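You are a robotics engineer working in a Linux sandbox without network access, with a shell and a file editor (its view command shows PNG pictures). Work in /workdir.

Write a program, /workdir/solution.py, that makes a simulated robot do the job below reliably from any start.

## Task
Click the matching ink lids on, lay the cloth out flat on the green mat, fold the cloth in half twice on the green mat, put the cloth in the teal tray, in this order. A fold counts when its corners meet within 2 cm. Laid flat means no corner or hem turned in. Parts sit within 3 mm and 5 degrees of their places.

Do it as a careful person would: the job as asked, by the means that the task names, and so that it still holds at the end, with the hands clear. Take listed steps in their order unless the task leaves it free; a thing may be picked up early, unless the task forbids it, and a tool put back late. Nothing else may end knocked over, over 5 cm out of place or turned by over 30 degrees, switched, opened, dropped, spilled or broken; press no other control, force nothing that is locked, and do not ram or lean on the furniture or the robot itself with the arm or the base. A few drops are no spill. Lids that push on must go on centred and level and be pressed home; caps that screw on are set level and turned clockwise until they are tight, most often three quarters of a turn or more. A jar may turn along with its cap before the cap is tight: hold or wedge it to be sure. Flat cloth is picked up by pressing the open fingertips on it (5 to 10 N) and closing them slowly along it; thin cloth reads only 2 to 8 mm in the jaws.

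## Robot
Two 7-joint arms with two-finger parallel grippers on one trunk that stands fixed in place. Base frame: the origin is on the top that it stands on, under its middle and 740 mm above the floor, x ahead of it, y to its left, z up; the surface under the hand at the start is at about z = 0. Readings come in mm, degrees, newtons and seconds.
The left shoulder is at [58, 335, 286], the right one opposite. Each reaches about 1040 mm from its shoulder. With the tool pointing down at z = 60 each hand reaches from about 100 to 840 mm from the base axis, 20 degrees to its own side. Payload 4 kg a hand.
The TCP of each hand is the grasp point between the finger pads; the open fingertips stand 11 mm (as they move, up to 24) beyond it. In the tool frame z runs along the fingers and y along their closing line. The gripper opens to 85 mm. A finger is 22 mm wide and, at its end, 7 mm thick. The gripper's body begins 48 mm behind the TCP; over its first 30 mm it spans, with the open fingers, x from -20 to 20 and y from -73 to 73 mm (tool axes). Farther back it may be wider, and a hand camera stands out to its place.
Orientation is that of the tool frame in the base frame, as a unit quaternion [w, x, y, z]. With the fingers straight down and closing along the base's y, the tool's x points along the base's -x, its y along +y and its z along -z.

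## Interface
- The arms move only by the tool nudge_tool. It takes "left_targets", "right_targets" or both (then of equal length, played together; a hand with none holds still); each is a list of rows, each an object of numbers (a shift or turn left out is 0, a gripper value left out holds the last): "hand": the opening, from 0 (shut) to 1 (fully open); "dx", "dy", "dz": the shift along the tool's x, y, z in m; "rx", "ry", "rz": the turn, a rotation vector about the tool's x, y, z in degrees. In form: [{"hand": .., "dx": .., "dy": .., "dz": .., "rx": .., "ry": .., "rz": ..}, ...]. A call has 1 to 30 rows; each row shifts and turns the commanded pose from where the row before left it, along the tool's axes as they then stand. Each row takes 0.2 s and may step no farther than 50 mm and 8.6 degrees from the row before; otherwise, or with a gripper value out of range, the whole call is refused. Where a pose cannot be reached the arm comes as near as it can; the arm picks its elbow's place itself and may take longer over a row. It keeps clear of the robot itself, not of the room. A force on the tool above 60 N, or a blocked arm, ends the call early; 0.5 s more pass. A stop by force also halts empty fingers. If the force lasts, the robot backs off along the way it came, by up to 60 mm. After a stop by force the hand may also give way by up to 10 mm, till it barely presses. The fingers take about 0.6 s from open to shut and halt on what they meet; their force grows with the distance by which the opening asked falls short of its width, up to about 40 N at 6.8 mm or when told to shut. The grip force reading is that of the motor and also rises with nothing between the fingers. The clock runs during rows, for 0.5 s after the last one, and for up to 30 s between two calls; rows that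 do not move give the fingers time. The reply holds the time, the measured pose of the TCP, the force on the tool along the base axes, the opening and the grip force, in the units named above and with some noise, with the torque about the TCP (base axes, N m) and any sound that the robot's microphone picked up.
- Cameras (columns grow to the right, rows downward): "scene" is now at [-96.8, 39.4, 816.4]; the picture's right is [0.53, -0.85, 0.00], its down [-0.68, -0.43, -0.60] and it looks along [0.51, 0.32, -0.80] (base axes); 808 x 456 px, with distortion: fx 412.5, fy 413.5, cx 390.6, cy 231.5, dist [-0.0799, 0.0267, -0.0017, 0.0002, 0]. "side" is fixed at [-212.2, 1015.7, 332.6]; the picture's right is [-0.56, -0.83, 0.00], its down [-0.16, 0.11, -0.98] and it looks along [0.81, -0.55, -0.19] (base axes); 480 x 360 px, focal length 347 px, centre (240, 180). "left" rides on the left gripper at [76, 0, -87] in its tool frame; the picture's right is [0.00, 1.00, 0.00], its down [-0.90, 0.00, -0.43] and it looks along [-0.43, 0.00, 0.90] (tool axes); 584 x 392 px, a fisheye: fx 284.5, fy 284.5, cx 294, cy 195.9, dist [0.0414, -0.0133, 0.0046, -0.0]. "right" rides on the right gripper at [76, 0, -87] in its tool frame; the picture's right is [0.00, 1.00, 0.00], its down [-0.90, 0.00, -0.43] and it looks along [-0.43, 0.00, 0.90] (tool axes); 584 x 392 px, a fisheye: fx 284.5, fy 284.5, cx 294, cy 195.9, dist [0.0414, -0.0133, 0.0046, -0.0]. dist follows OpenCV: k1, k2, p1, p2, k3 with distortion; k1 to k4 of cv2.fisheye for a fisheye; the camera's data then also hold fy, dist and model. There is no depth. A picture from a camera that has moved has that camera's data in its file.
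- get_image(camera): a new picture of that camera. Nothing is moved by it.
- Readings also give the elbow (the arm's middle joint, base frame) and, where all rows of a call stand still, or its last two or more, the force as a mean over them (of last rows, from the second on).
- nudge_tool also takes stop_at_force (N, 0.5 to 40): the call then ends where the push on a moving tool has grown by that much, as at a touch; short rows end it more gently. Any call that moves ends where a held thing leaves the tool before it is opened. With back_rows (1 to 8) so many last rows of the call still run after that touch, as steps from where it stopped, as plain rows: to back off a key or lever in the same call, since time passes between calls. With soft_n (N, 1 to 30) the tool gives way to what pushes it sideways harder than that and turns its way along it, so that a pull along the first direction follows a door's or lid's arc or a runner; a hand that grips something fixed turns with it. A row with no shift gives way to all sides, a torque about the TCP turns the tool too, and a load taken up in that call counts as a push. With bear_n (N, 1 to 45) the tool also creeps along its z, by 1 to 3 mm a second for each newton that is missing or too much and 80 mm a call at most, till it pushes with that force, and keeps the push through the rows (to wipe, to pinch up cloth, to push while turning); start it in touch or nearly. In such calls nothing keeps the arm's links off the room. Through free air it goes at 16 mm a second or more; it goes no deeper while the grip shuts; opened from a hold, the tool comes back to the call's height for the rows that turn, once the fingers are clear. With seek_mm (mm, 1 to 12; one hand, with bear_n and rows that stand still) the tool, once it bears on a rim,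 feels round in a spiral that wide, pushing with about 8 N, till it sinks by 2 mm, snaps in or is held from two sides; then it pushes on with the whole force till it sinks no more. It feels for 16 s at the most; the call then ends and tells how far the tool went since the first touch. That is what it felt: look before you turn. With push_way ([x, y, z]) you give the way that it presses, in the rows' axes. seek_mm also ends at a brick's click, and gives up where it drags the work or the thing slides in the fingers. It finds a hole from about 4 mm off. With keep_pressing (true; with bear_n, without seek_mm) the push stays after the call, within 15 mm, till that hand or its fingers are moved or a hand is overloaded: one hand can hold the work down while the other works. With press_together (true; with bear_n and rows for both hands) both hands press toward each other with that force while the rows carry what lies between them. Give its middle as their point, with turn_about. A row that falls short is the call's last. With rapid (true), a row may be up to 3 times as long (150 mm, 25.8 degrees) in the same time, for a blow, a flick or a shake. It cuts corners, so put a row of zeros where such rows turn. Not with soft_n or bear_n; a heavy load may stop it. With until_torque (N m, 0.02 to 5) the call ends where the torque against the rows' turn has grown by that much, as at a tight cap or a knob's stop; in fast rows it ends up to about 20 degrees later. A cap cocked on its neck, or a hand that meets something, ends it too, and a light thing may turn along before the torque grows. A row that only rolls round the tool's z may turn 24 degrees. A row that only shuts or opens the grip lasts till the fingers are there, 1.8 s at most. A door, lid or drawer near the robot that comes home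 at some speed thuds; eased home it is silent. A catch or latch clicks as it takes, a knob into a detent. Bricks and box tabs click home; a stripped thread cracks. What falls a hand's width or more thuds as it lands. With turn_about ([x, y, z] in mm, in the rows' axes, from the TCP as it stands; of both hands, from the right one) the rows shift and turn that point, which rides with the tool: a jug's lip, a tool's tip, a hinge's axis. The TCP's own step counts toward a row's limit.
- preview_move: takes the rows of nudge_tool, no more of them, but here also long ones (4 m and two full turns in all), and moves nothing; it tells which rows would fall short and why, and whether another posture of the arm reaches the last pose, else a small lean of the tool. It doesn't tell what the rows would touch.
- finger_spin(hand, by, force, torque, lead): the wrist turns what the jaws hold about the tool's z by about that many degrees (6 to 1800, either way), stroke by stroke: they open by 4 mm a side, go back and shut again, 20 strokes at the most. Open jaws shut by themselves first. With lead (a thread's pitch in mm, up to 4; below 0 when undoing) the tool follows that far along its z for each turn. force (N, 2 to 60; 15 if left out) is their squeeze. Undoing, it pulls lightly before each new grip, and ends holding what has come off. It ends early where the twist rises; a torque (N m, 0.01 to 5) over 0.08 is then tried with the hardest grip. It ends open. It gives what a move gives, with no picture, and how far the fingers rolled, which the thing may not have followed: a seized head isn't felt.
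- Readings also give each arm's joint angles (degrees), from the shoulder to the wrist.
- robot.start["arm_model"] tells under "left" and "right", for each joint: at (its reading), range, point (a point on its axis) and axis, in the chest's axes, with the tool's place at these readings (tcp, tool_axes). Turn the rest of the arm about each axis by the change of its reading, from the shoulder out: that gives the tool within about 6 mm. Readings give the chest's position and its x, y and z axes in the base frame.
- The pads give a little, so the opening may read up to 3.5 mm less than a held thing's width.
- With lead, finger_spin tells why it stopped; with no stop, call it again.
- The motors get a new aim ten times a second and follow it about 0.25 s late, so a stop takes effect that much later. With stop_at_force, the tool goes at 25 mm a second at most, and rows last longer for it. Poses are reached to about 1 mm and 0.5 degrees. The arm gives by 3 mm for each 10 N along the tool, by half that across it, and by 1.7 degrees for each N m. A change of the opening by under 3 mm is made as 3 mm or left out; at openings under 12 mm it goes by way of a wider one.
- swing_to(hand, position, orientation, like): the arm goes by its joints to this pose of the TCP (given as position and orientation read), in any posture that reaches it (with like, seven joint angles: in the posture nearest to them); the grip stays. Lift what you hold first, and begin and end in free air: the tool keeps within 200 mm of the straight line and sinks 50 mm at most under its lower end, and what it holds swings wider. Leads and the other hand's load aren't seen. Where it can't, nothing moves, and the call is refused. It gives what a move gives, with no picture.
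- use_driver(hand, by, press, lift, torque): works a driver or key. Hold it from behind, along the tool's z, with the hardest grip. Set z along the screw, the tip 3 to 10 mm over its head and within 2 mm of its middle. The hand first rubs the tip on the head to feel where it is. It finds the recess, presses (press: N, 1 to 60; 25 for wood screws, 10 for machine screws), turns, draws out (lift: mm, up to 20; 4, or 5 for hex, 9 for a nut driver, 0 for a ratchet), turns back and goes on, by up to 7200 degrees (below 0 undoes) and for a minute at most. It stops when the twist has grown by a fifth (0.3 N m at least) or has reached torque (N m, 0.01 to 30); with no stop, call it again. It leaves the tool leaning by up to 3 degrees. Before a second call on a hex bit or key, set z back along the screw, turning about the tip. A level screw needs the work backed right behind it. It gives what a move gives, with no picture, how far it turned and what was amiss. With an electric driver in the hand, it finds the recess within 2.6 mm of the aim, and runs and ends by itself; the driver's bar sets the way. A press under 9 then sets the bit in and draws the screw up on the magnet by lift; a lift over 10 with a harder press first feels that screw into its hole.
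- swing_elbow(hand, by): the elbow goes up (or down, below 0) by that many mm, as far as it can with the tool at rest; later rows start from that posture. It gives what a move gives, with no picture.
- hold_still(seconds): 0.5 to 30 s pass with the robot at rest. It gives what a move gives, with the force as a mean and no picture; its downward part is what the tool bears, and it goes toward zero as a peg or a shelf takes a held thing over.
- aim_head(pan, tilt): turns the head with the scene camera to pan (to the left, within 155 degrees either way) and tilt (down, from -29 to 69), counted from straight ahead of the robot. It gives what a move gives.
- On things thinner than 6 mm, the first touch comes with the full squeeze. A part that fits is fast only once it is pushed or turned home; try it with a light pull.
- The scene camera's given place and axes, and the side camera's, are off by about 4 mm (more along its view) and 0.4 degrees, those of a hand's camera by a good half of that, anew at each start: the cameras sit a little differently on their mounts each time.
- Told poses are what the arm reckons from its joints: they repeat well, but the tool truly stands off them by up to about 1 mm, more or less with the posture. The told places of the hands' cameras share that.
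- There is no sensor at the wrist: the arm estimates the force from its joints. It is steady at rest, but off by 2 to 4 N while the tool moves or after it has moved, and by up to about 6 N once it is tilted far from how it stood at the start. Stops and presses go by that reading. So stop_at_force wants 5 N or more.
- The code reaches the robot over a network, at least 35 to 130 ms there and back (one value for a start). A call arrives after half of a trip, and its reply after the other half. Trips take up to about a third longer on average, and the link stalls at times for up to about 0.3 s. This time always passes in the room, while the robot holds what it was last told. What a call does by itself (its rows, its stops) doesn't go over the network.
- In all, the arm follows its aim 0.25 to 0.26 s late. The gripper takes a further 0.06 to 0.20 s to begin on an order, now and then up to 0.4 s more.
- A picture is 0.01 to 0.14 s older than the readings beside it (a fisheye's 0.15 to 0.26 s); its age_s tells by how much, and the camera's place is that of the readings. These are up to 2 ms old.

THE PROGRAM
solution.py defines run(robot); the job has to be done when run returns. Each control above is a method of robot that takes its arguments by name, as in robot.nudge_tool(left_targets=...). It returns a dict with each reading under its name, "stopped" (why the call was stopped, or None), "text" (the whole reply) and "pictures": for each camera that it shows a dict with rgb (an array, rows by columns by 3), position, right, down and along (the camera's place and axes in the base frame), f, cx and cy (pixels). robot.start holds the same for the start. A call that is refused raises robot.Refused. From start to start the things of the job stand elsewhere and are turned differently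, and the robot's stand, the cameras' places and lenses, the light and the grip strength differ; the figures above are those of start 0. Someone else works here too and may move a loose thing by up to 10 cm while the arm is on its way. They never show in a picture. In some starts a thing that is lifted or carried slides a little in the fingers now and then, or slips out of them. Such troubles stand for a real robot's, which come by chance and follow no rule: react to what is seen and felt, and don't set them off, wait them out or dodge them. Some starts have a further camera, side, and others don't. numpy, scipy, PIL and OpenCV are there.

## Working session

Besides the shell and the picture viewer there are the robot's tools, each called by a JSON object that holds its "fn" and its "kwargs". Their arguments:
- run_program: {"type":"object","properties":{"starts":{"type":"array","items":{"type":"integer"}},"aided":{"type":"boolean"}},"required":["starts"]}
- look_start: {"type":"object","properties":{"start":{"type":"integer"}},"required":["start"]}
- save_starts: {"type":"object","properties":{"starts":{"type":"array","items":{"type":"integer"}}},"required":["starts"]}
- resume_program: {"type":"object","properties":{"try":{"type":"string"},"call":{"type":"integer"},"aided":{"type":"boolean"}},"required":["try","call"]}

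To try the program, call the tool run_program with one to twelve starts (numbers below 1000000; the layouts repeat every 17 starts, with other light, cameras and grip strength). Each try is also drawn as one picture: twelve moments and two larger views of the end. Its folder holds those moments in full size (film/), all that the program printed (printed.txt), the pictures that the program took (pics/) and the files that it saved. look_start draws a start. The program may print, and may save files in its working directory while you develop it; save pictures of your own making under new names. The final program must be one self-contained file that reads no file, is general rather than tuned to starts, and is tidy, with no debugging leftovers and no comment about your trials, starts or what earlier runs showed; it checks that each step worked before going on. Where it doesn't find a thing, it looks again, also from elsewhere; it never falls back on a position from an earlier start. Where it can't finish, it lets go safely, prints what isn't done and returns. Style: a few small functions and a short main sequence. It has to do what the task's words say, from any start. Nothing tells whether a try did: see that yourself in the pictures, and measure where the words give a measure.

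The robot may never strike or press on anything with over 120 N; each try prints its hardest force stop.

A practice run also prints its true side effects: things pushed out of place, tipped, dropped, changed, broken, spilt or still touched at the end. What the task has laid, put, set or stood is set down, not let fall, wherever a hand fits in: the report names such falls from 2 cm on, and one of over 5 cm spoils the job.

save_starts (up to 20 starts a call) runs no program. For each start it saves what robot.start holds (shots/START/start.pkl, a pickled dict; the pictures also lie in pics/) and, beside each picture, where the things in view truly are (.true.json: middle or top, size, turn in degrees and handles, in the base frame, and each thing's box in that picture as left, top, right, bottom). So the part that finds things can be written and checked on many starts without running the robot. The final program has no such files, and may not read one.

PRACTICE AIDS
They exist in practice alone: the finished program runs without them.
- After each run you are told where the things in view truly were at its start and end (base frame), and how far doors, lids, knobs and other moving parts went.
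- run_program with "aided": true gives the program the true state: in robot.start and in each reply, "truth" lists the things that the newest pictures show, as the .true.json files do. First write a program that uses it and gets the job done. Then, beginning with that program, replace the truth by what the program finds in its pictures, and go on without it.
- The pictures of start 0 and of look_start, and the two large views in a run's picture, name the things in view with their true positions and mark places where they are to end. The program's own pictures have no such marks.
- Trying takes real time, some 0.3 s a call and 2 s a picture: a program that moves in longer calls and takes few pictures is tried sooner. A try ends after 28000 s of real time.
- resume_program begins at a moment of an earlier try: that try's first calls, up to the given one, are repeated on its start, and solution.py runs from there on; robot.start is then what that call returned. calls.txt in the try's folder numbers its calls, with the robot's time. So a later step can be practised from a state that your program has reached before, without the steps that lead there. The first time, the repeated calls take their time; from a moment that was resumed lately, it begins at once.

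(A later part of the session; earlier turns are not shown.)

View /tmp/m0.png

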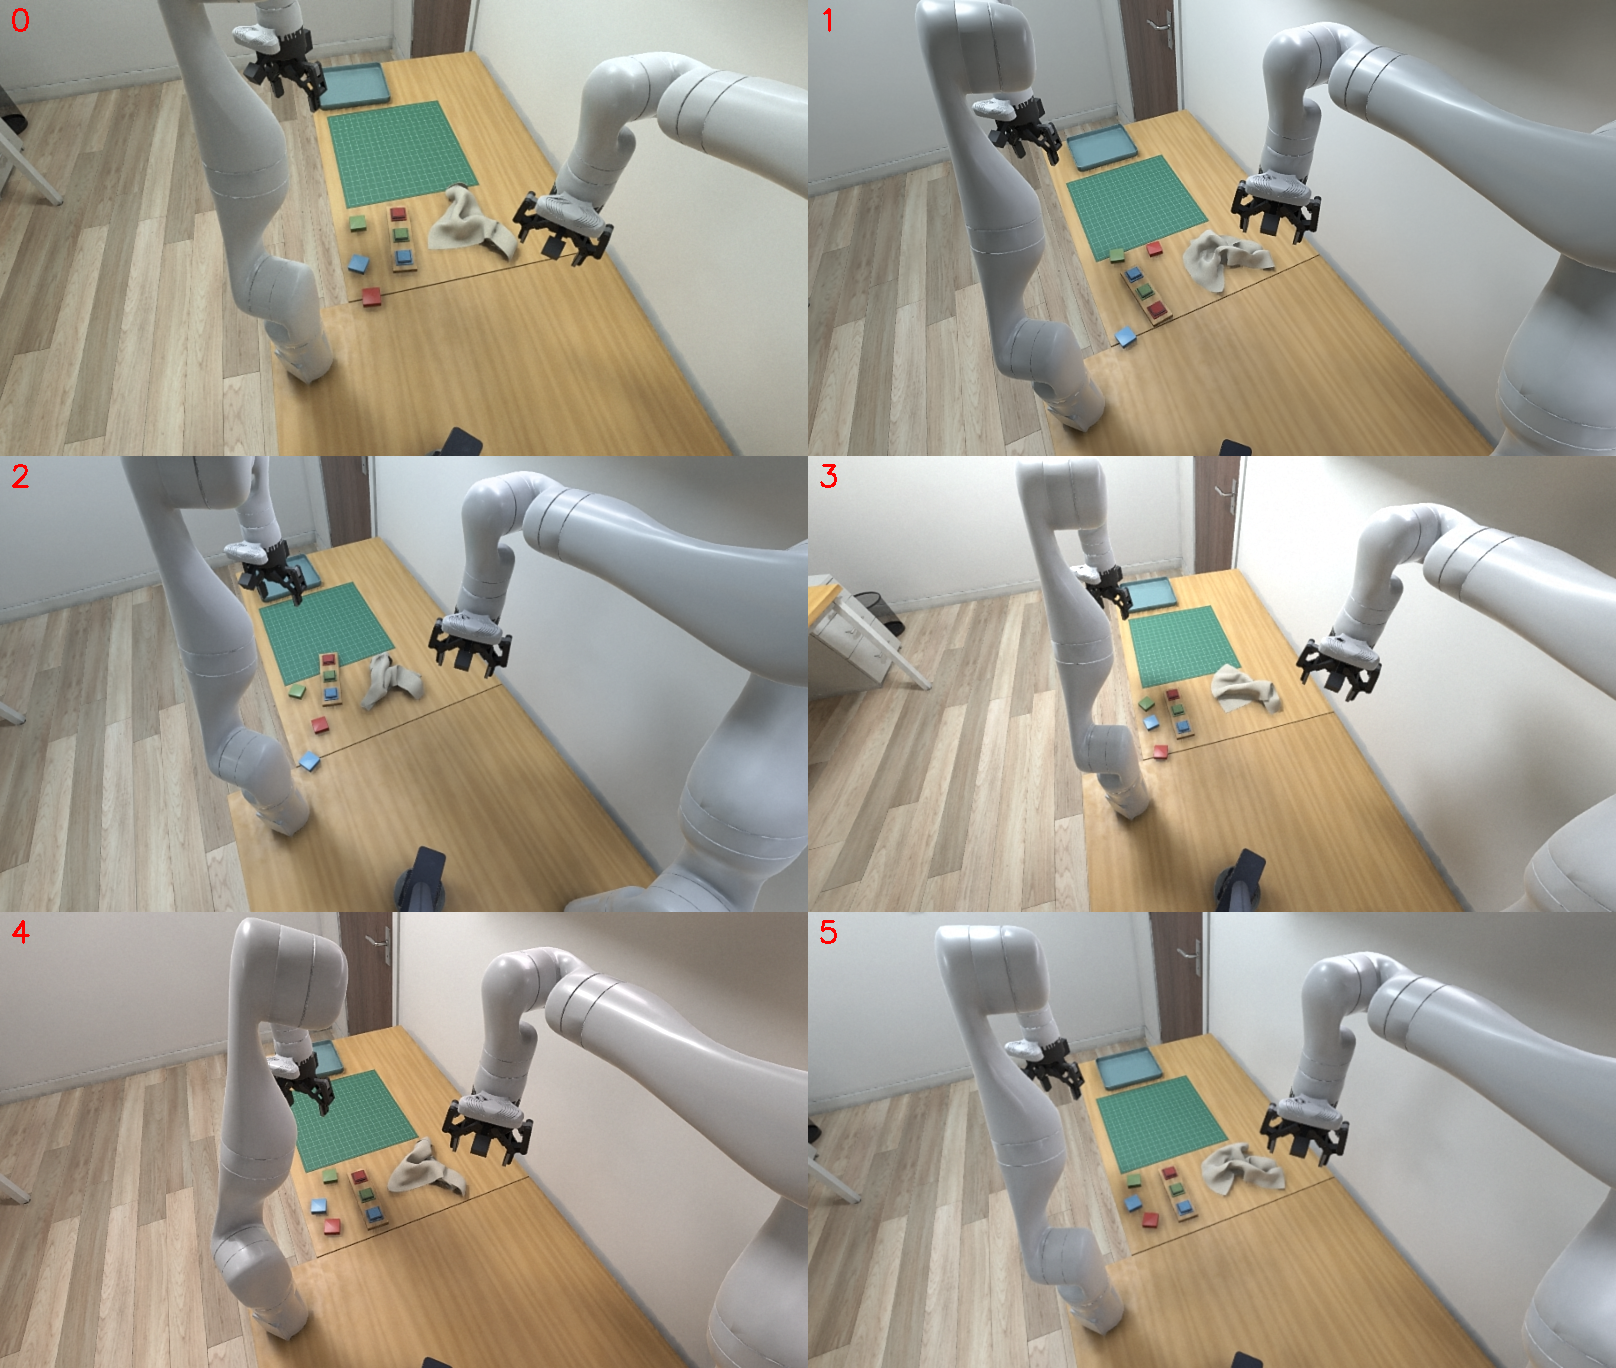

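View /tmp/m1.png

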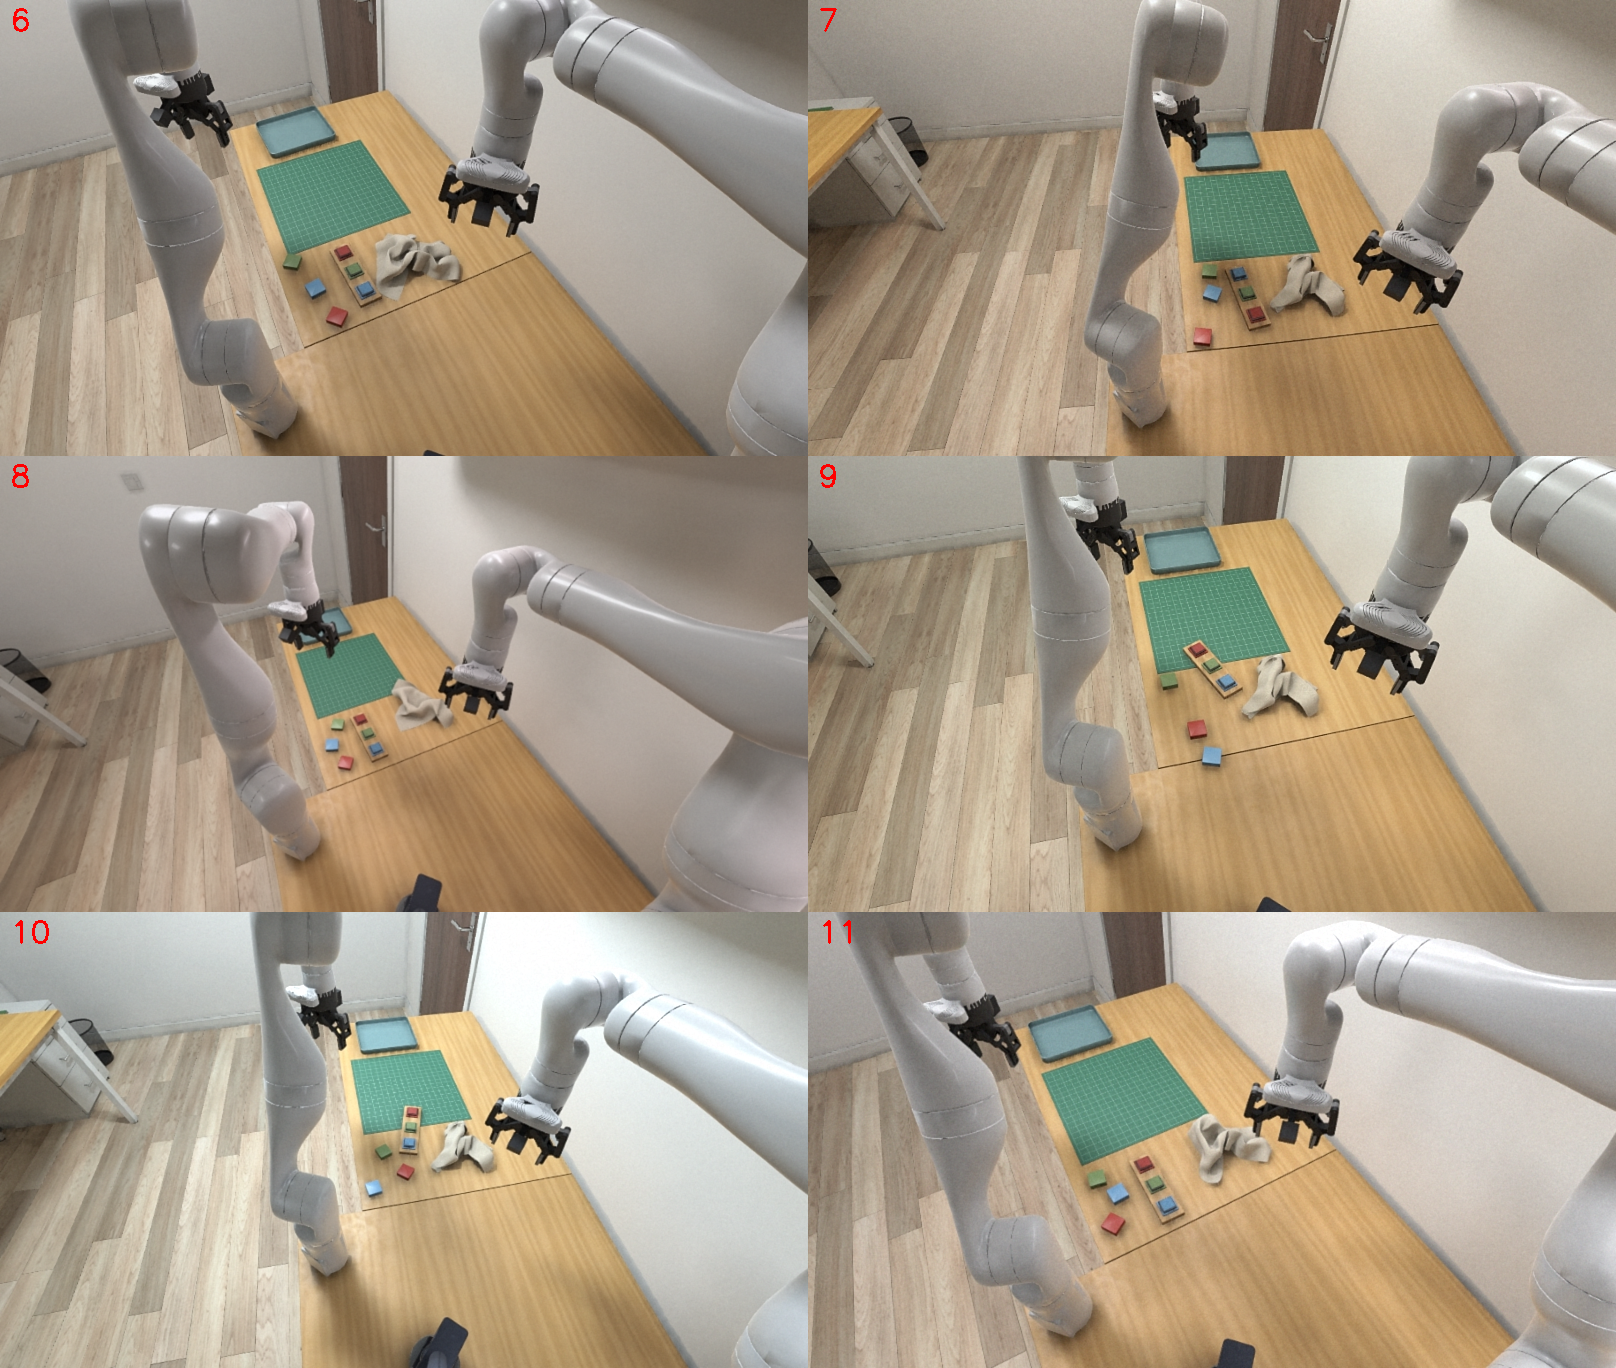

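View /tmp/m2.png

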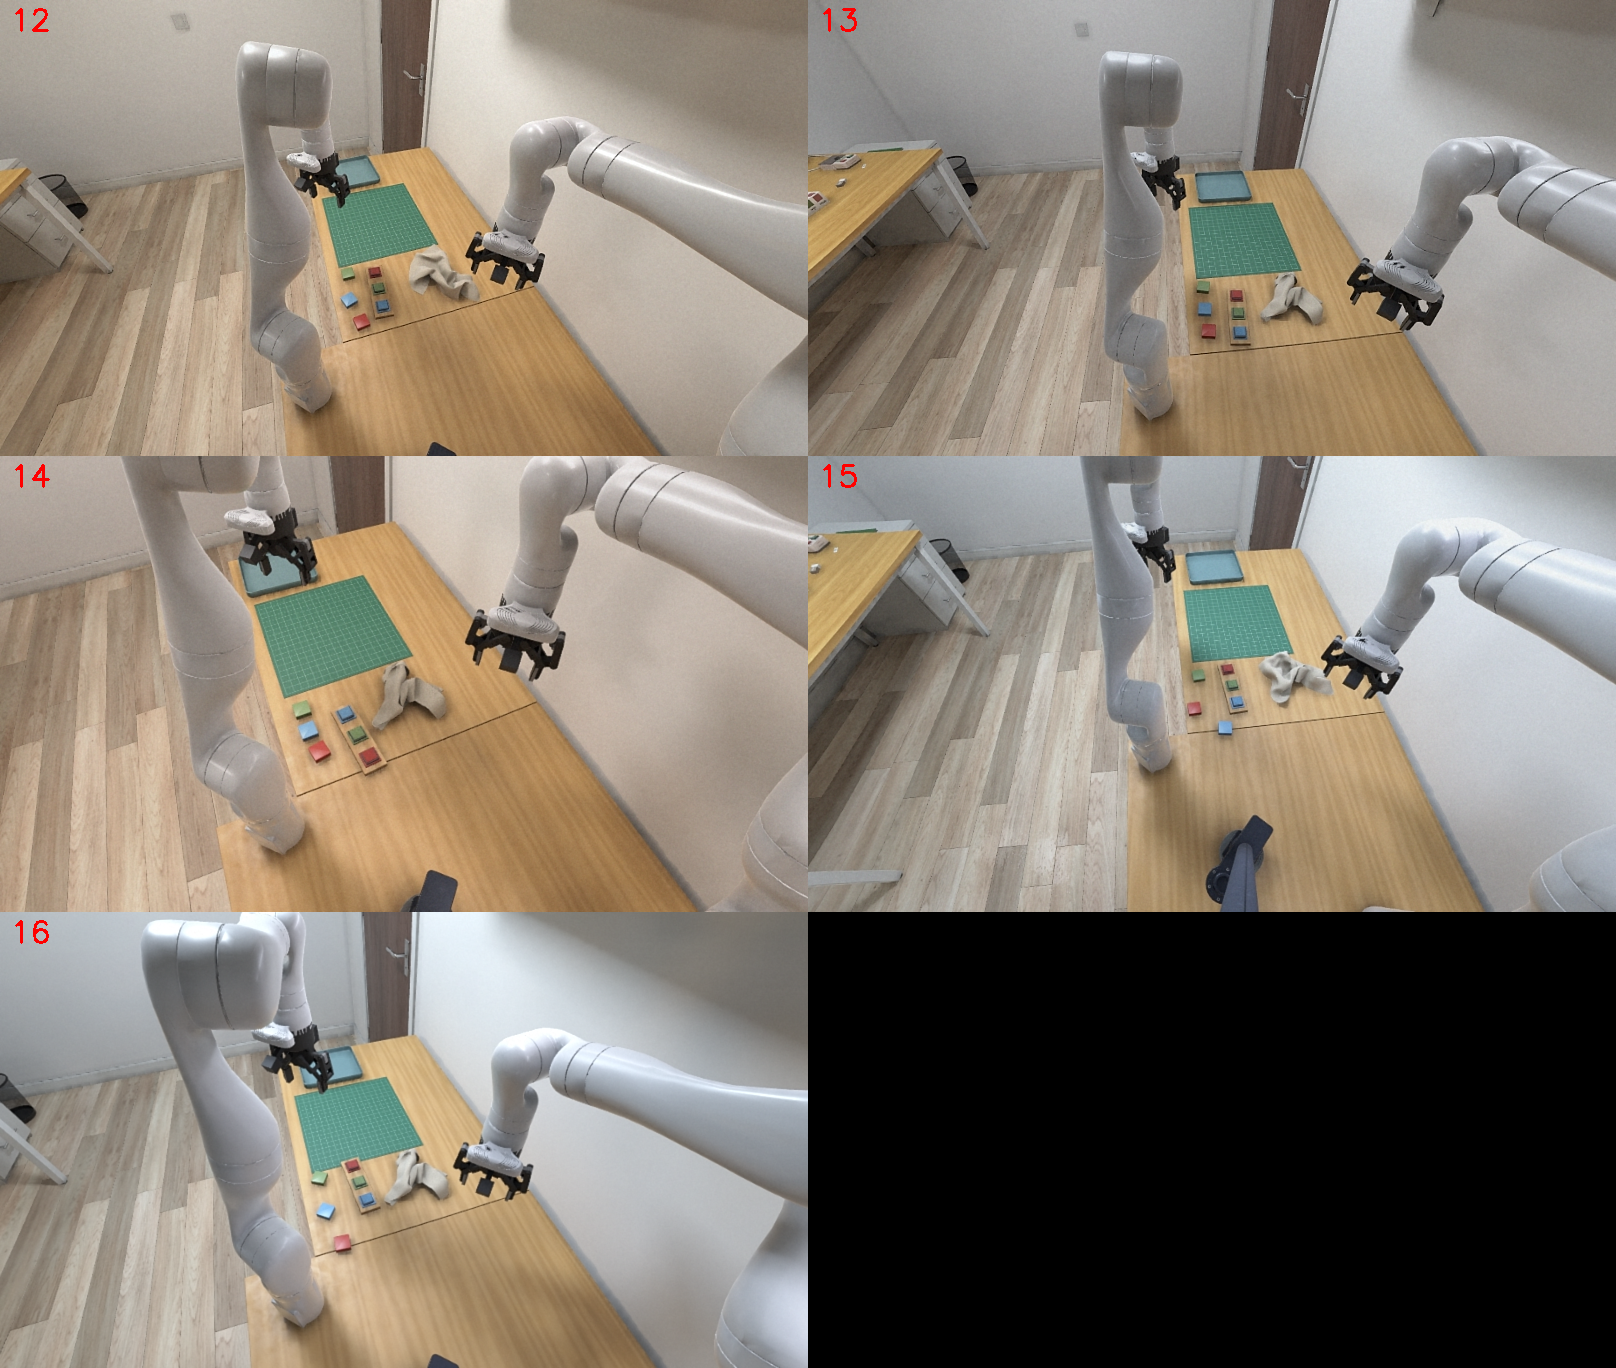

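```bash
cd /workdir; which gcc g++ cc clang; pip list 2>/dev/null; mkdir -p dev; cat > dev/geo.py <<'EOF'
import numpy as np, cv2
def project(cam, P):
    P=np.asarray(P,float); d=P-np.asarray(cam['position'])
    x,y,z=d@np.asarray(cam['right']),d@np.asarray(cam['down']),d@np.asarray(cam['along'])
    k=cam.get('dist',[0]*5)
    if cam.get('model')=='fisheye':
        r=np.hypot(x,y)+1e-9; t=np.arctan2(r,z); t2=t*t
        s=t*(1+t2*(k[0]+t2*(k[1]+t2*(k[2]+t2*k[3]))))/r
        u,v=x*s,y*s
    else:
        x,y=x/z,y/z; r2=x*x+y*y; g=1+r2*(k[0]+r2*(k[1]+r2*k[4]))
        u=x*g+2*k[2]*x*y+k[3]*(r2+2*x*x); v=y*g+k[2]*(r2+2*y*y)+2*k[3]*x*y
    return np.stack([cam['cx']+cam['f']*u, cam['cy']+cam.get('fy',cam['f'])*v],-1)
def ortho(cam,x0,x1,y0,y1,z,res=1.0):
    # picture: x up, y left
    xs=np.arange(x1,x0,-res); ys=np.arange(y1,y0,-res)
    X,Y=np.meshgrid(xs,ys,indexing='ij')
    uv=project(cam,np.stack([X,Y,np.full_like(X,z)],-1)).astype(np.float32)
    return cv2.remap(cam['rgb'],uv[...,0],uv[...,1],cv2.INTER_CUBIC)
EOF
python3 -c "
import sys; sys.path.insert(0,'dev')
from geo import *
import pickle
ims=[]
for s in (9,13):
    d=pickle.load(open(f'shots/{s}/start.pkl','rb'))
    im=ortho(d['pictures']['scene'],-100,1300,-500,1100,0,2)[:,:,::-1].copy()
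    for x in range(0,1300,100):
        for y in range(-400,1100,100):
            cv2.circle(im,((1100-y)//2,(1300-x)//2),2,(0,0,255) if x and y else (255,0,0),-1)
    ims.append(im)
cv2.imwrite('/tmp/a.png',np.hstack(ims))
"
```

```text
which: no gcc in (/usr/local/sbin:/usr/local/bin:/usr/sbin:/usr/bin:/sbin:/bin)
which: no g++ in (/usr/local/sbin:/usr/local/bin:/usr/sbin:/usr/bin:/sbin:/bin)
which: no cc in (/usr/local/sbin:/usr/local/bin:/usr/sbin:/usr/bin:/sbin:/bin)
which: no clang in (/usr/local/sbin:/usr/local/bin:/usr/sbin:/usr/bin:/sbin:/bin)
```

View /tmp/a.png

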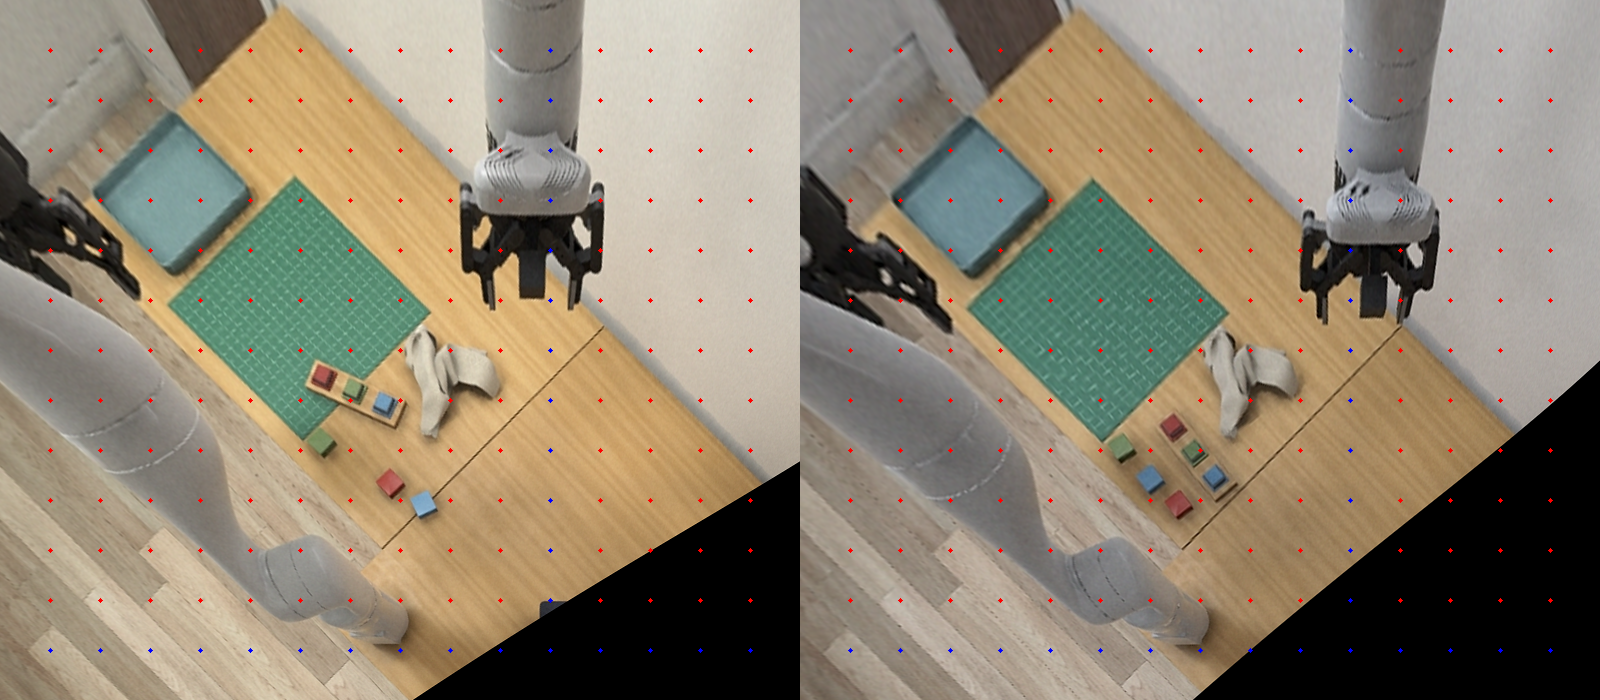

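```bash
cd /workdir; cat > dev/lib.py <<'EOF'
import time, pickle
import numpy as np, cv2
from scipy.spatial.transform import Rotation as Rot

def rot_of(q):
    return Rot.from_quat([q[1], q[2], q[3], q[0]])

def down(yaw, tilt=0.0):
    """Fingers down, hand camera on the side `yaw`, fingertips leaning that way by tilt."""
    return Rot.from_euler('z', yaw, degrees=True) * Rot.from_euler('y', -tilt, degrees=True) * Rot.from_euler('x', 180, degrees=True)

class Bot:
    def __init__(self, robot):
        self.r = robot
        self.last = robot.start
        self.n = 0
    def pose(self, h):
        return np.array(self.last[h + '_position'], float), rot_of(self.last[h + '_orientation'])
    def rows(self, h, way, speed=40.0, turn=8.0, n=None):
        p, R = self.pose(h)
        out = []
        for w in way:
            q = p if w[0] is None else np.asarray(w[0], float)
            S = R if w[1] is None else w[1]
            rv = (R.inv() * S).as_rotvec(degrees=True)
            k = n or max(1, int(np.ceil(max(np.linalg.norm(q - p) / speed, np.linalg.norm(rv) / turn))))
            for i in range(k):
                Ri = R * Rot.from_rotvec(rv * i / k, degrees=True)
                d = Ri.inv().apply(q - p) / k / 1000
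                row = dict(zip(('dx', 'dy', 'dz', 'rx', 'ry', 'rz'), map(float, [*d, *(rv / k)])))
                if len(w) > 2 and w[2] is not None:
                    row['hand'] = float(w[2]) / 85
                out.append(row)
            p, R = q, S
        return out
    def nudge(self, **kw):
        t = time.time()
        self.last = self.r.nudge_tool(**kw)
        self.n += 1
        L = self.last
        s = ''
        for h in ('left', 'right'):
            if h + '_targets' in kw:
                s += f" {h[0]} n={len(kw[h+'_targets'])} p={L[h+'_position']} F={L[h+'_force']} w={L[h+'_grip_width']} gf={L[h+'_finger_force']} j={L[h+'_joint angles']}"
        print(f"[{self.n}] t={L['time_s']} real={time.time()-t:.1f}{s} stop={L['stopped']} pics={list(L.get('pictures',{}))}", flush=True)
        return L
    def go(self, h, way, speed=40.0, turn=8.0, n=None, **kw):
        rows = self.rows(h, way, speed, turn, n)
        for i in range(0, len(rows), 30):
            self.nudge(**{h + '_targets': rows[i:i + 30]}, **kw)
            if self.last['stopped']:
                break
        return self.last
    def look(self, cam):
        t = time.time()
        r = self.r.get_image(camera=cam)
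        self.n += 1
        print(f"[{self.n}] picture {cam} real={time.time()-t:.1f}", flush=True)
        self.truth = {t['name']: t for t in r.get('truth', [])} if isinstance(r.get('truth', []), list) else r.get('truth')
        return r['pictures'][cam]
EOF
cat > dev/e1.py <<'EOF'
def run(robot):
    b = Bot(robot)
    print(robot.start['truth'])
    print([m for m in dir(robot) if not m.startswith('_')])
    # turn the hand so that the camera is on the outer side
    b.go('left', [([400, 450, 300], down(-170)), (None, down(-90)), (None, down(0)), ([380, 360, 200], down(0, 25))])
    print(b.last['text'])
    b.look('left')
    b.go('left', [([400, 330, 100], down(0, 25))])
    b.look('left')
    b.go('left', [([520, 180, 200], down(0, 25))])
    b.look('left')
    print(b.truth)
    b.go('left', [([435, 240, 60], down(-30, 0), 40)])
    b.look('left')
    b.go('left', [([435, 240, 0], down(-30, 0))], speed=5, stop_at_force=6)
    print(b.last['text'])
    b.nudge(left_targets=[{'hand': float(w) / 85} for w in np.linspace(36, 0, 10)] + [{}] * 3, bear_n=7)
    print(b.last['text'])
    b.look('left')
    b.go('left', [([435, 240, 60], down(-30, 0))], speed=15)
    b.look('left')
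    b.go('left', [([480, 200, 450], down(-30, 0))], speed=25)
    b.look('scene')
    b.look('side')
    print(b.truth)
    b.look('right')
EOF
cat dev/lib.py dev/e1.py > solution.py
```

```text
(no output)
```

{"fn": "run_program", "kwargs": {"starts": [0], "aided": true}}

```text
start 0: the program ran to its end; ended at 15 s after 19 calls; force stops 0; side effects: none; picture: runs/002_start0/film.png
truly, at the start (base frame, mm): ink pad block middle [408.0, 327.0, 13.0], turned -143.0 degrees; red ink pad lid middle [235.0, 298.0, 8.0], turned -52.0 degrees; green ink pad lid middle [386.0, 438.0, 8.0], turned -139.0 degrees; blue ink pad lid middle [290.0, 369.0, 8.0], turned 104.0 degrees; cloth middle [532.0, 186.0, 18.0], its own corners [[568.0, 146.0, 3.0], [477.0, 78.0, 9.0], [415.0, 255.0, 1.0], [614.0, 254.0, 40.0]], 28% lying open; green mat top [677.0, 500.0, 2.0], turned -135.0 degrees; cloth tray top [847.0, 781.0, 4.0], turned -138.0 degrees
truly, at the end (base frame, mm): ink pad block middle [408.0, 327.0, 13.0], turned -143.0 degrees; red ink pad lid middle [235.0, 298.0, 8.0], turned -52.0 degrees; green ink pad lid middle [386.0, 438.0, 8.0], turned -139.0 degrees; blue ink pad lid middle [290.0, 369.0, 8.0], turned 104.0 degrees; cloth middle [532.0, 186.0, 18.0], its own corners [[568.0, 146.0, 3.0], [477.0, 78.0, 9.0], [415.0, 255.0, 1.0], [614.0, 254.0, 40.0]], 28% lying open; green mat top [677.0, 500.0, 2.0], turned -135.0 degrees; cloth tray top [847.0, 781.0, 4.0], turned -138.0 degrees
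111.4, -55.6, 115.1, -174.3] stop=None pics=[]
time_s: 13.3
left_position: [387.6, 437.6, 241.4]
left_orientation: [-0.006, 0.716, -0.698, 0.006]
left_force: [-1.0, -0.5, 0.0]
left_mean force: [-0.36, 0.56, 0.04]
left_ft_torque: [-0.01, 0.02, 0.02]
left_grip_width: 0.0
left_finger_force: 32.2
left_joint angles: [28.7, 70.3, 128.4, 111.4, -55.6, 115.1, -174.3]
left_elbow: [416.0, 152.0, 423.1]
right_position: [375.7, 16.8, 241.1]
right_orientation: [0.0, 0.0, 1.0, 0.0]
right_force: [0.0, -0.2, 0.2]
right_mean force: [0.0, -0.12, 0.1]
right_ft_torque: [0.04, 0.04, 0.03]
right_grip_width: 85.1
right_finger_force: 0.1
right_joint angles: [47.0, 25.0, -0.8, 86.9, 0.3, 68.2, 132.2]
right_elbow: [185.0, -204.1, 667.1]
left joints allow a turn about the tool's z of: [360.0, 0.0]
chest position: [0.1, -0.1, 285.8]
chest axes: [[1.0, 0.0, 0.0], [0.0, 1.0, 0.0], [0.0, 0.0, 1.0]]
head pan, tilt: [32.0, 53.4]
[13] picture left real=2.0
[14] t=14.1 real=1.1 l n=19 p=[388.4, 430.5, 234.6] F=[-0.8, 1.2, -0.8] w=0.0 gf=31.8 j=[28.5, 73.0, 130.2, 112.4, -56.4, 117.4, -175.2] stop=None pics=[]
[15] picture left real=1.2
[16] t=14.9 real=1.1 l n=14 p=[387.9, 430.0, 235.8] F=[-0.4, 1.0, 0.5] w=0.0 gf=32.4 j=[28.5, 72.8, 130.3, 112.3, -56.3, 117.4, -175.2] stop=None pics=[]
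[17] picture scene real=1.1
[18] picture side real=0.5
{'ink pad block': {'name': 'ink pad block', 'centre': [408.0, 327.0, 13.0], 'size': [190.0, 56.0, 25.0], 'yaw': -143.0, 'tilt': 0, 'foot_top_z': [0.0, 25.0]}, 'red ink pad lid': {'name': 'red ink pad lid', 'centre': [235.0, 298.0, 8.0], 'size': [39.0, 39.0, 16.0], 'yaw': -52.0, 'tilt': 0, 'foot_top_z': [0.0, 16.0]}, 'green ink pad lid': {'name': 'green ink pad lid', 'centre': [386.0, 438.0, 8.0], 'size': [39.0, 39.0, 16.0], 'yaw': -139.0, 'tilt': 0, 'foot_top_z': [0.0, 16.0]}, 'blue ink pad lid': {'name': 'blue ink pad lid', 'centre': [290.0, 369.0, 8.0], 'size': [39.0, 39.0, 16.0], 'yaw': 104.0, 'tilt': 0, 'foot_top_z': [0.0, 16.0]}, 'cloth': {'name': 'cloth', 'centre': [532.0, 186.0, 18.0], 'corners': [[415.0, 255.0, 1.0], [477.0, 78.0, 9.0], [547.0, 102.0, 13.0], [626.0, 283.0, 13.0]], 'top_z': 55.0, 'own_corners': [[568.0, 146.0, 3.0], [477.0, 78.0, 9.0], [415.0, 255.0, 1.0], [614.0, 254.0, 40.0]], 'lies_open': 0.28}, 'green mat': {'name': 'green mat', 'top': [677.0, 500.0, 2.0], 'size': [380.0, 360.0], 'yaw': -135.0}, 'cloth tray': {'name': 'cloth tray', 'top': [847.0, 781.0, 4.0], 'size': [204.0, 224.0], 'yaw': -138.0}}
[19] picture right real=1.1
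```

```bash
cd /workdir; ls runs/002_start0 runs/002_start0/*; cat runs/002_start0/calls.txt | cut -c1-200; grep -E '^\[[0-9]|^\[.[a-z]' runs/002_start0/printed.txt | cut -c1-400
```

```text
runs/002_start0/calls.txt
runs/002_start0/film.png
runs/002_start0/printed.txt
runs/002_start0/solution.py

runs/002_start0:
calls.txt
film
film.png
pics
printed.txt
solution.py

runs/002_start0/film:
00_0s.png
01_0s.png
02_5s.png
03_5s.png
04_5s.png
05_13s.png
06_13s.png
07_15s.png
08_15s.png
09_15s.png
10_15s.png
11_15s.png

runs/002_start0/pics:
000_left.json
000_left.png
000_right.json
000_right.png
000_scene.json
000_scene.png
000_side.json
000_side.png
002_left.json
002_left.png
004_left.json
004_left.png
007_left.json
007_left.png
009_left.json
009_left.png
015_left.json
015_left.png
017_left.json
017_left.png
019_scene.json
019_scene.png
020_side.json
020_side.png
021_right.json
021_right.png
1 3.9 s nudge_tool
2 3.9 s get_image
3 4.7 s nudge_tool
4 4.7 s get_image
5 5.5 s nudge_tool
6 5.5 s get_image
7 6.8 s nudge_tool
8 6.9 s get_image
9 7.8 s nudge_tool
10 8.8 s nudge_tool
11 10.1 s nudge_tool
12 13.3 s nudge_tool
13 13.3 s get_image
14 14.1 s nudge_tool
15 14.1 s get_image
16 14.9 s nudge_tool
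17 14.9 s get_image
18 15.0 s get_image
19 15.1 s get_image
[1] t=3.9 real=3.8 l n=30 p=[399.6, 449.6, 299.6] F=[0.1, 0.0, 0.2] w=85.1 gf=0.0 j=[27.6, 63.8, 128.2, 100.5, -52.7, 117.6, -175.5] stop=None pics=[]
[2] picture left real=2.0
[3] t=4.7 real=0.8 l n=12 p=[398.7, 450.0, 298.3] F=[-1.2, 0.3, 0.9] w=85.1 gf=0.0 j=[27.7, 63.8, 128.4, 101.1, -52.8, 117.3, -175.7] stop=None pics=[]
[4] picture left real=1.5
[5] t=5.5 real=0.7 l n=12 p=[397.6, 449.3, 297.4] F=[0.3, -0.4, 0.7] w=85.1 gf=0.1 j=[27.8, 63.8, 128.3, 101.3, -52.7, 117.2, -175.4] stop=None pics=[]
[6] picture left real=1.4
[7] t=6.8 real=1.3 l n=8 p=[397.5, 448.2, 295.6] F=[-0.7, 1.0, 0.1] w=40.0 gf=0.0 j=[27.7, 63.8, 128.2, 101.7, -52.8, 117.3, -175.7] stop=None pics=[]
[8] picture left real=1.3
[9] t=7.8 real=1.3 l n=30 p=[396.1, 446.3, 290.2] F=[-0.4, 0.6, -0.5] w=40.0 gf=0.1 j=[27.8, 64.9, 129.1, 103.2, -53.4, 117.4, -175.1] stop=None pics=[]
[10] t=8.8 real=1.2 l n=30 p=[394.7, 443.8, 285.1] F=[0.2, 2.2, 0.6] w=40.0 gf=0.0 j=[28.2, 65.5, 129.2, 104.3, -53.4, 117.1, -175.3] stop=None pics=[]
[11] t=10.1 real=1.4 l n=13 p=[387.0, 437.1, 271.9] F=[-0.6, 0.6, -0.1] w=40.0 gf=0.0 j=[28.7, 67.5, 130.5, 107.6, -53.3, 117.2, -175.3] stop=None pics=[]
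[12] t=13.3 real=3.5 l n=13 p=[387.6, 437.6, 241.4] F=[-1.0, -0.5, 0.0] w=0.0 gf=32.2 j=[28.7, 70.3, 128.4, 111.4, -55.6, 115.1, -174.3] stop=None pics=[]
[13] picture left real=2.0
[14] t=14.1 real=1.1 l n=19 p=[388.4, 430.5, 234.6] F=[-0.8, 1.2, -0.8] w=0.0 gf=31.8 j=[28.5, 73.0, 130.2, 112.4, -56.4, 117.4, -175.2] stop=None pics=[]
[15] picture left real=1.2
[16] t=14.9 real=1.1 l n=14 p=[387.9, 430.0, 235.8] F=[-0.4, 1.0, 0.5] w=0.0 gf=32.4 j=[28.5, 72.8, 130.3, 112.3, -56.3, 117.4, -175.2] stop=None pics=[]
[17] picture scene real=1.1
[18] picture side real=0.5
[19] picture right real=1.1
```

View /workdir/runs/002_start0/film.png

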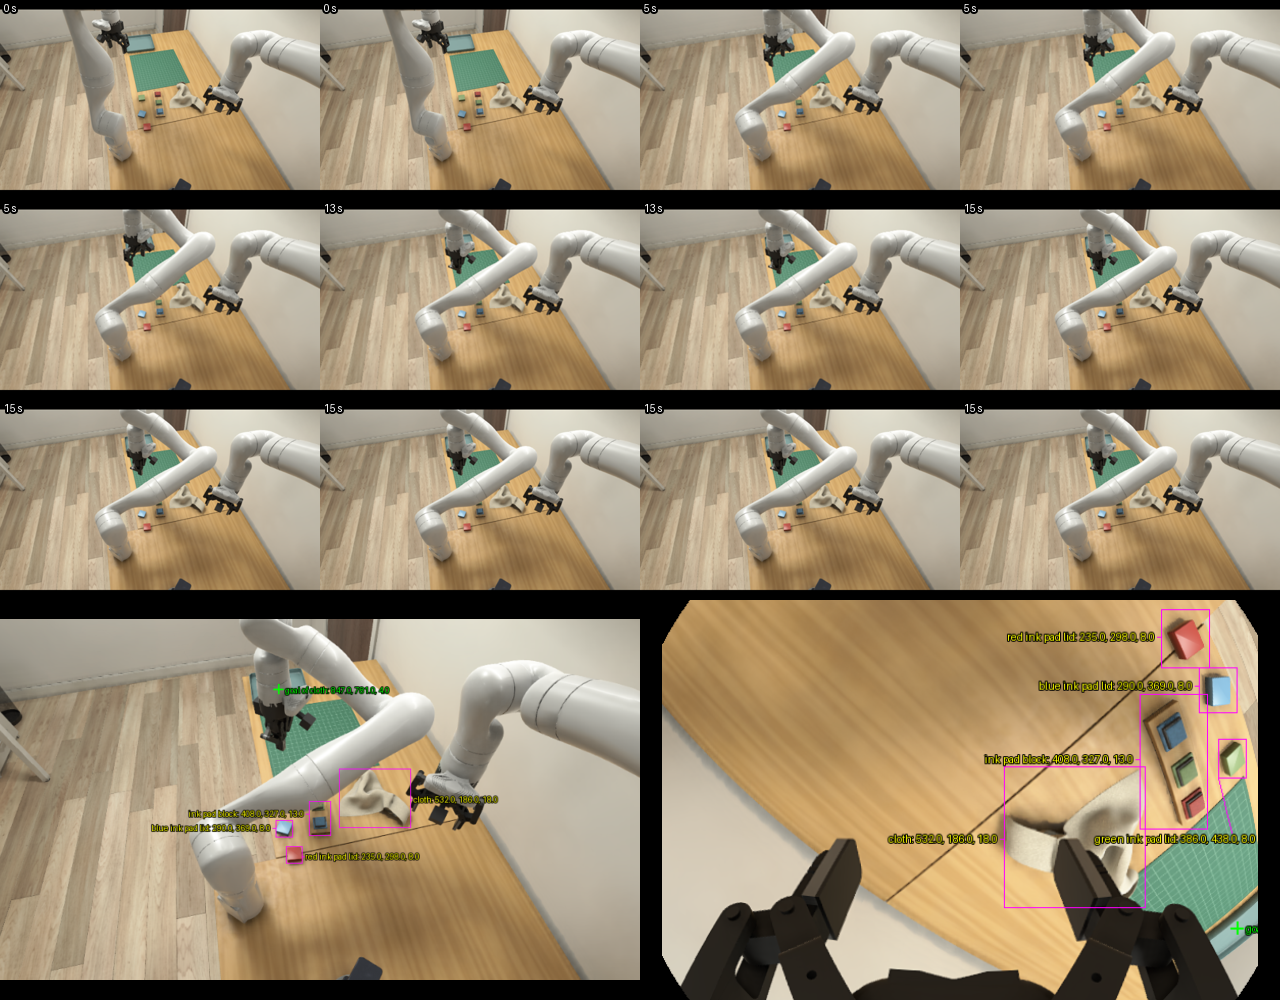

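```bash
cd /workdir; cat > dev/lib.py <<'EOF'
import time, pickle
import numpy as np, cv2
from scipy.spatial.transform import Rotation as Rot

SHOULDER = {'left': np.array([58., 335., 286.]), 'right': np.array([58., -335., 286.])}

def rot_of(q):
    return Rot.from_quat([q[1], q[2], q[3], q[0]])

def down(yaw, tilt=0.0, roll=0.0):
    """Fingers down, hand camera on the side `yaw`, fingertips leaning that way by tilt."""
    return Rot.from_euler('ZYX', [yaw, -tilt, 180 + roll], degrees=True)

def wrap(a, period=360):
    return (a + period / 2) % period - period / 2

def radial(h, p):
    d = np.asarray(p[:2]) - SHOULDER[h][:2]
    return np.degrees(np.arctan2(d[1], d[0]))

class Bot:
    def __init__(self, robot):
        self.r = robot
        self.last = robot.start
        self.n = 0
    def pose(self, h):
        p = np.array(self.last[h + '_position'], float)
        yaw, pitch, roll = rot_of(self.last[h + '_orientation']).as_euler('ZYX', degrees=True)
        a = radial(h, p)
        return np.array([*p, a + wrap(yaw - a), -pitch, wrap(roll - 180)])
    def rows(self, h, way, speed=40.0, turn=8.0, n=None):
        """way: (x, y, z, yaw, tilt[, width])"""
        a = self.pose(h)
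        out = []
        for w in way:
            b = np.array([a[i] if w[i] is None else w[i] for i in range(5)] + [0.0])
            r = radial(h, b)
            b[3] = r + wrap(b[3] - r)
            k = n or max(1, int(np.ceil(max(np.linalg.norm((b - a)[:3]) / speed, np.linalg.norm((b - a)[3:]) / turn))))
            for i in range(k):
                u, v = a + (b - a) * i / k, a + (b - a) * (i + 1) / k
                Ri = down(*u[3:]).inv()
                d = Ri.apply((v - u)[:3]) / 1000
                rv = (Ri * down(*v[3:])).as_rotvec(degrees=True)
                row = dict(zip(('dx', 'dy', 'dz', 'rx', 'ry', 'rz'), map(float, [*d, *rv])))
                if len(w) > 5 and w[5] is not None:
                    row['hand'] = float(w[5]) / 85
                out.append(row)
            a = b
        return out
    def nudge(self, **kw):
        t = time.time()
        self.last = self.r.nudge_tool(**kw)
        self.n += 1
        L = self.last
        s = ''
        for h in ('left', 'right'):
            if h + '_targets' in kw:
                s += f" {h[0]} n={len(kw[h+'_targets'])} p={np.round(self.pose(h),1).tolist()} F={L[h+'_force']} w={L[h+'_grip_width']} gf={L[h+'_finger_force']} j={np.round(L[h+'_joint angles']).astype(int).tolist()}"
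        extra = [l for l in L['text'].split('\n') if not l.startswith(('left', 'right', 'time_s', 'chest', 'head'))]
        print(f"[{self.n}] t={L['time_s']} real={time.time()-t:.1f}{s} stop={L['stopped']} {extra}", flush=True)
        return L
    def go(self, h, way, speed=40.0, turn=8.0, n=None, **kw):
        rows = self.rows(h, way, speed, turn, n)
        for i in range(0, len(rows), 30):
            self.nudge(**{h + '_targets': rows[i:i + 30]}, **kw)
            if self.last['stopped']:
                break
        return self.last
    def look(self, cam):
        t = time.time()
        r = self.r.get_image(camera=cam)
        self.n += 1
        self.truth = {t['name']: t for t in r.get('truth', [])}
        c = self.truth.get('cloth', {})
        print(f"[{self.n}] picture {cam} real={time.time()-t:.1f}", c.get('own_corners'), c.get('lies_open'), c.get('top_z'), flush=True)
        return r['pictures'][cam]
EOF
cat > dev/e1.py <<'EOF'
def run(robot):
    b = Bot(robot)
    b.go('left', [(380, 400, 200, 0, 25)])
    b.look('left')
    b.go('left', [(380, 330, 100, 0, 25)])
    b.look('left')
    b.go('left', [(520, 180, 200, 0, 25)])
    b.look('left')
    b.go('left', [(435, 235, 70, 45, 0, 40)])
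    b.look('left')
    b.go('left', [(435, 235, 0, 45, 0)], speed=5, stop_at_force=6)
    b.nudge(left_targets=[{'hand': float(w) / 85} for w in np.linspace(36, 0, 10)] + [{}] * 3, bear_n=7)
    b.look('left')
    b.go('left', [(435, 235, 70, 45, 0)], speed=15)
    b.look('left')
    b.go('left', [(520, 200, 450, 45, 0)], speed=25)
    b.look('scene')
    b.look('side')
    b.look('right')
EOF
cat dev/lib.py dev/e1.py > solution.py
```

```text
(no output)
```

{"fn": "run_program", "kwargs": {"starts": [0], "aided": true}}

```text
start 0: the program ran to its end; ended at 35 s after 17 calls; force stops 0; side effects: stamp cloth is still touched; picture: runs/003_start0/film.png
truly, at the start (base frame, mm): ink pad block middle [408.0, 327.0, 13.0], turned -143.0 degrees; red ink pad lid middle [235.0, 298.0, 8.0], turned -52.0 degrees; green ink pad lid middle [386.0, 438.0, 8.0], turned -139.0 degrees; blue ink pad lid middle [290.0, 369.0, 8.0], turned 104.0 degrees; cloth middle [532.0, 186.0, 18.0], its own corners [[568.0, 146.0, 3.0], [477.0, 78.0, 9.0], [415.0, 255.0, 1.0], [614.0, 254.0, 40.0]], 28% lying open; green mat top [677.0, 500.0, 2.0], turned -135.0 degrees; cloth tray top [847.0, 781.0, 4.0], turned -138.0 degrees
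truly, at the end (base frame, mm): ink pad block middle [408.0, 327.0, 13.0], turned -143.0 degrees; red ink pad lid middle [235.0, 298.0, 8.0], turned -52.0 degrees; green ink pad lid middle [386.0, 438.0, 8.0], turned -139.0 degrees; blue ink pad lid middle [290.0, 369.0, 8.0], turned 104.0 degrees; cloth middle [536.0, 218.0, 253.0], its own corners [[547.0, 282.0, 68.0], [506.0, 188.0, 163.0], [518.0, 198.0, 412.0], [520.0, 183.0, 199.0]], 14% lying open; green mat top [677.0, 500.0, 2.0], turned -135.0 degrees; cloth tray top [847.0, 781.0, 4.0], turned -138.0 degrees
139, -17, 21, 34] stop=None []
[2] picture left real=1.8 [[568.0, 146.0, 3.0], [477.0, 78.0, 9.0], [415.0, 255.0, 1.0], [614.0, 254.0, 40.0]] 0.28 55.0
[3] t=7.2 real=1.5 l n=4 p=[380.1, 368.4, 155.1, 0.2, 25.1, -0.3] F=[-1.2, 0.3, 0.1] w=85.1 gf=0.0 j=[-4, 4, 8, 145, -44, 9, 54] stop=None []
[4] picture left real=1.3 [[568.0, 146.0, 3.0], [477.0, 78.0, 9.0], [415.0, 255.0, 1.0], [614.0, 254.0, 40.0]] 0.28 55.0
[5] t=9.7 real=2.2 l n=6 p=[520.3, 179.3, 200.1, 0.2, 25.0, -0.2] F=[-2.3, 1.0, -0.3] w=85.1 gf=0.1 j=[54, 19, 38, 115, -8, 26, -14] stop=None []
[6] picture left real=1.3 [[568.0, 146.0, 3.0], [477.0, 78.0, 9.0], [415.0, 255.0, 1.0], [614.0, 254.0, 40.0]] 0.28 55.0
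[7] t=11.7 real=1.7 l n=7 p=[434.6, 235.7, 70.4, 44.8, 0.4, 0.2] F=[-1.1, 1.0, 0.5] w=40.0 gf=0.0 j=[40, 35, 36, 118, -32, 38, -28] stop=None []
[8] picture left real=1.7 [[568.0, 146.0, 3.0], [477.0, 78.0, 9.0], [415.0, 255.0, 1.0], [614.0, 254.0, 40.0]] 0.28 55.0
[9] t=14.7 real=4.4 l n=15 p=[435.7, 235.9, 23.4, 45.2, -0.3, -0.0] F=[-1.4, 1.2, 1.4] w=40.0 gf=0.2 j=[34, 40, 29, 119, -38, 31, -22] stop=stopped in row 12 (left hand): the force on the tool changed by as much as was asked; the commanded pose now lies on the row's line, as far along as the tool got ["stopped in row 12 (left hand): the force on the tool changed by as much as was asked; the commanded pose now lies on the row's line, as far along as the tool got"]
[10] t=29.1 real=37.0 l n=13 p=[437.2, 235.2, 24.6, 45.0, -0.1, -0.5] F=[-0.1, 0.2, 6.9] w=2.2 gf=21.0 j=[34, 40, 29, 119, -38, 30, -22] stop=None []
[11] picture left real=1.9 [[568.0, 145.0, 4.0], [478.0, 75.0, 8.0], [430.0, 243.0, 1.0], [610.0, 255.0, 40.0]] 0.29 47.0
[12] t=30.5 real=4.4 l n=4 p=[433.9, 235.6, 66.8, 45.0, 0.2, 0.5] F=[-1.0, 1.1, -0.1] w=2.2 gf=20.7 j=[39, 35, 35, 117, -32, 37, -28] stop=None []
[13] picture left real=1.6 [[568.0, 145.0, 4.0], [478.0, 75.0, 7.0], [431.0, 234.0, 28.0], [608.0, 248.0, 30.0]] 0.3 61.0
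[14] t=34.4 real=13.2 l n=16 p=[521.5, 200.3, 450.6, 45.0, -0.1, 0.0] F=[1.0, -0.1, -0.8] w=2.2 gf=20.8 j=[36, 28, 45, 48, -21, 110, -47] stop=None []
[15] picture scene real=2.2 [[566.0, 281.0, 69.0], [503.0, 176.0, 165.0], [518.0, 198.0, 412.0], [519.0, 178.0, 199.0]] 0.15 440.0
[16] picture side real=0.6 [[557.0, 281.0, 69.0], [504.0, 181.0, 164.0], [518.0, 198.0, 412.0], [521.0, 181.0, 199.0]] 0.14 440.0
[17] picture right real=1.5 [[549.0, 282.0, 69.0], [505.0, 186.0, 163.0], [518.0, 198.0, 412.0], [520.0, 183.0, 199.0]] 0.14 440.0
```

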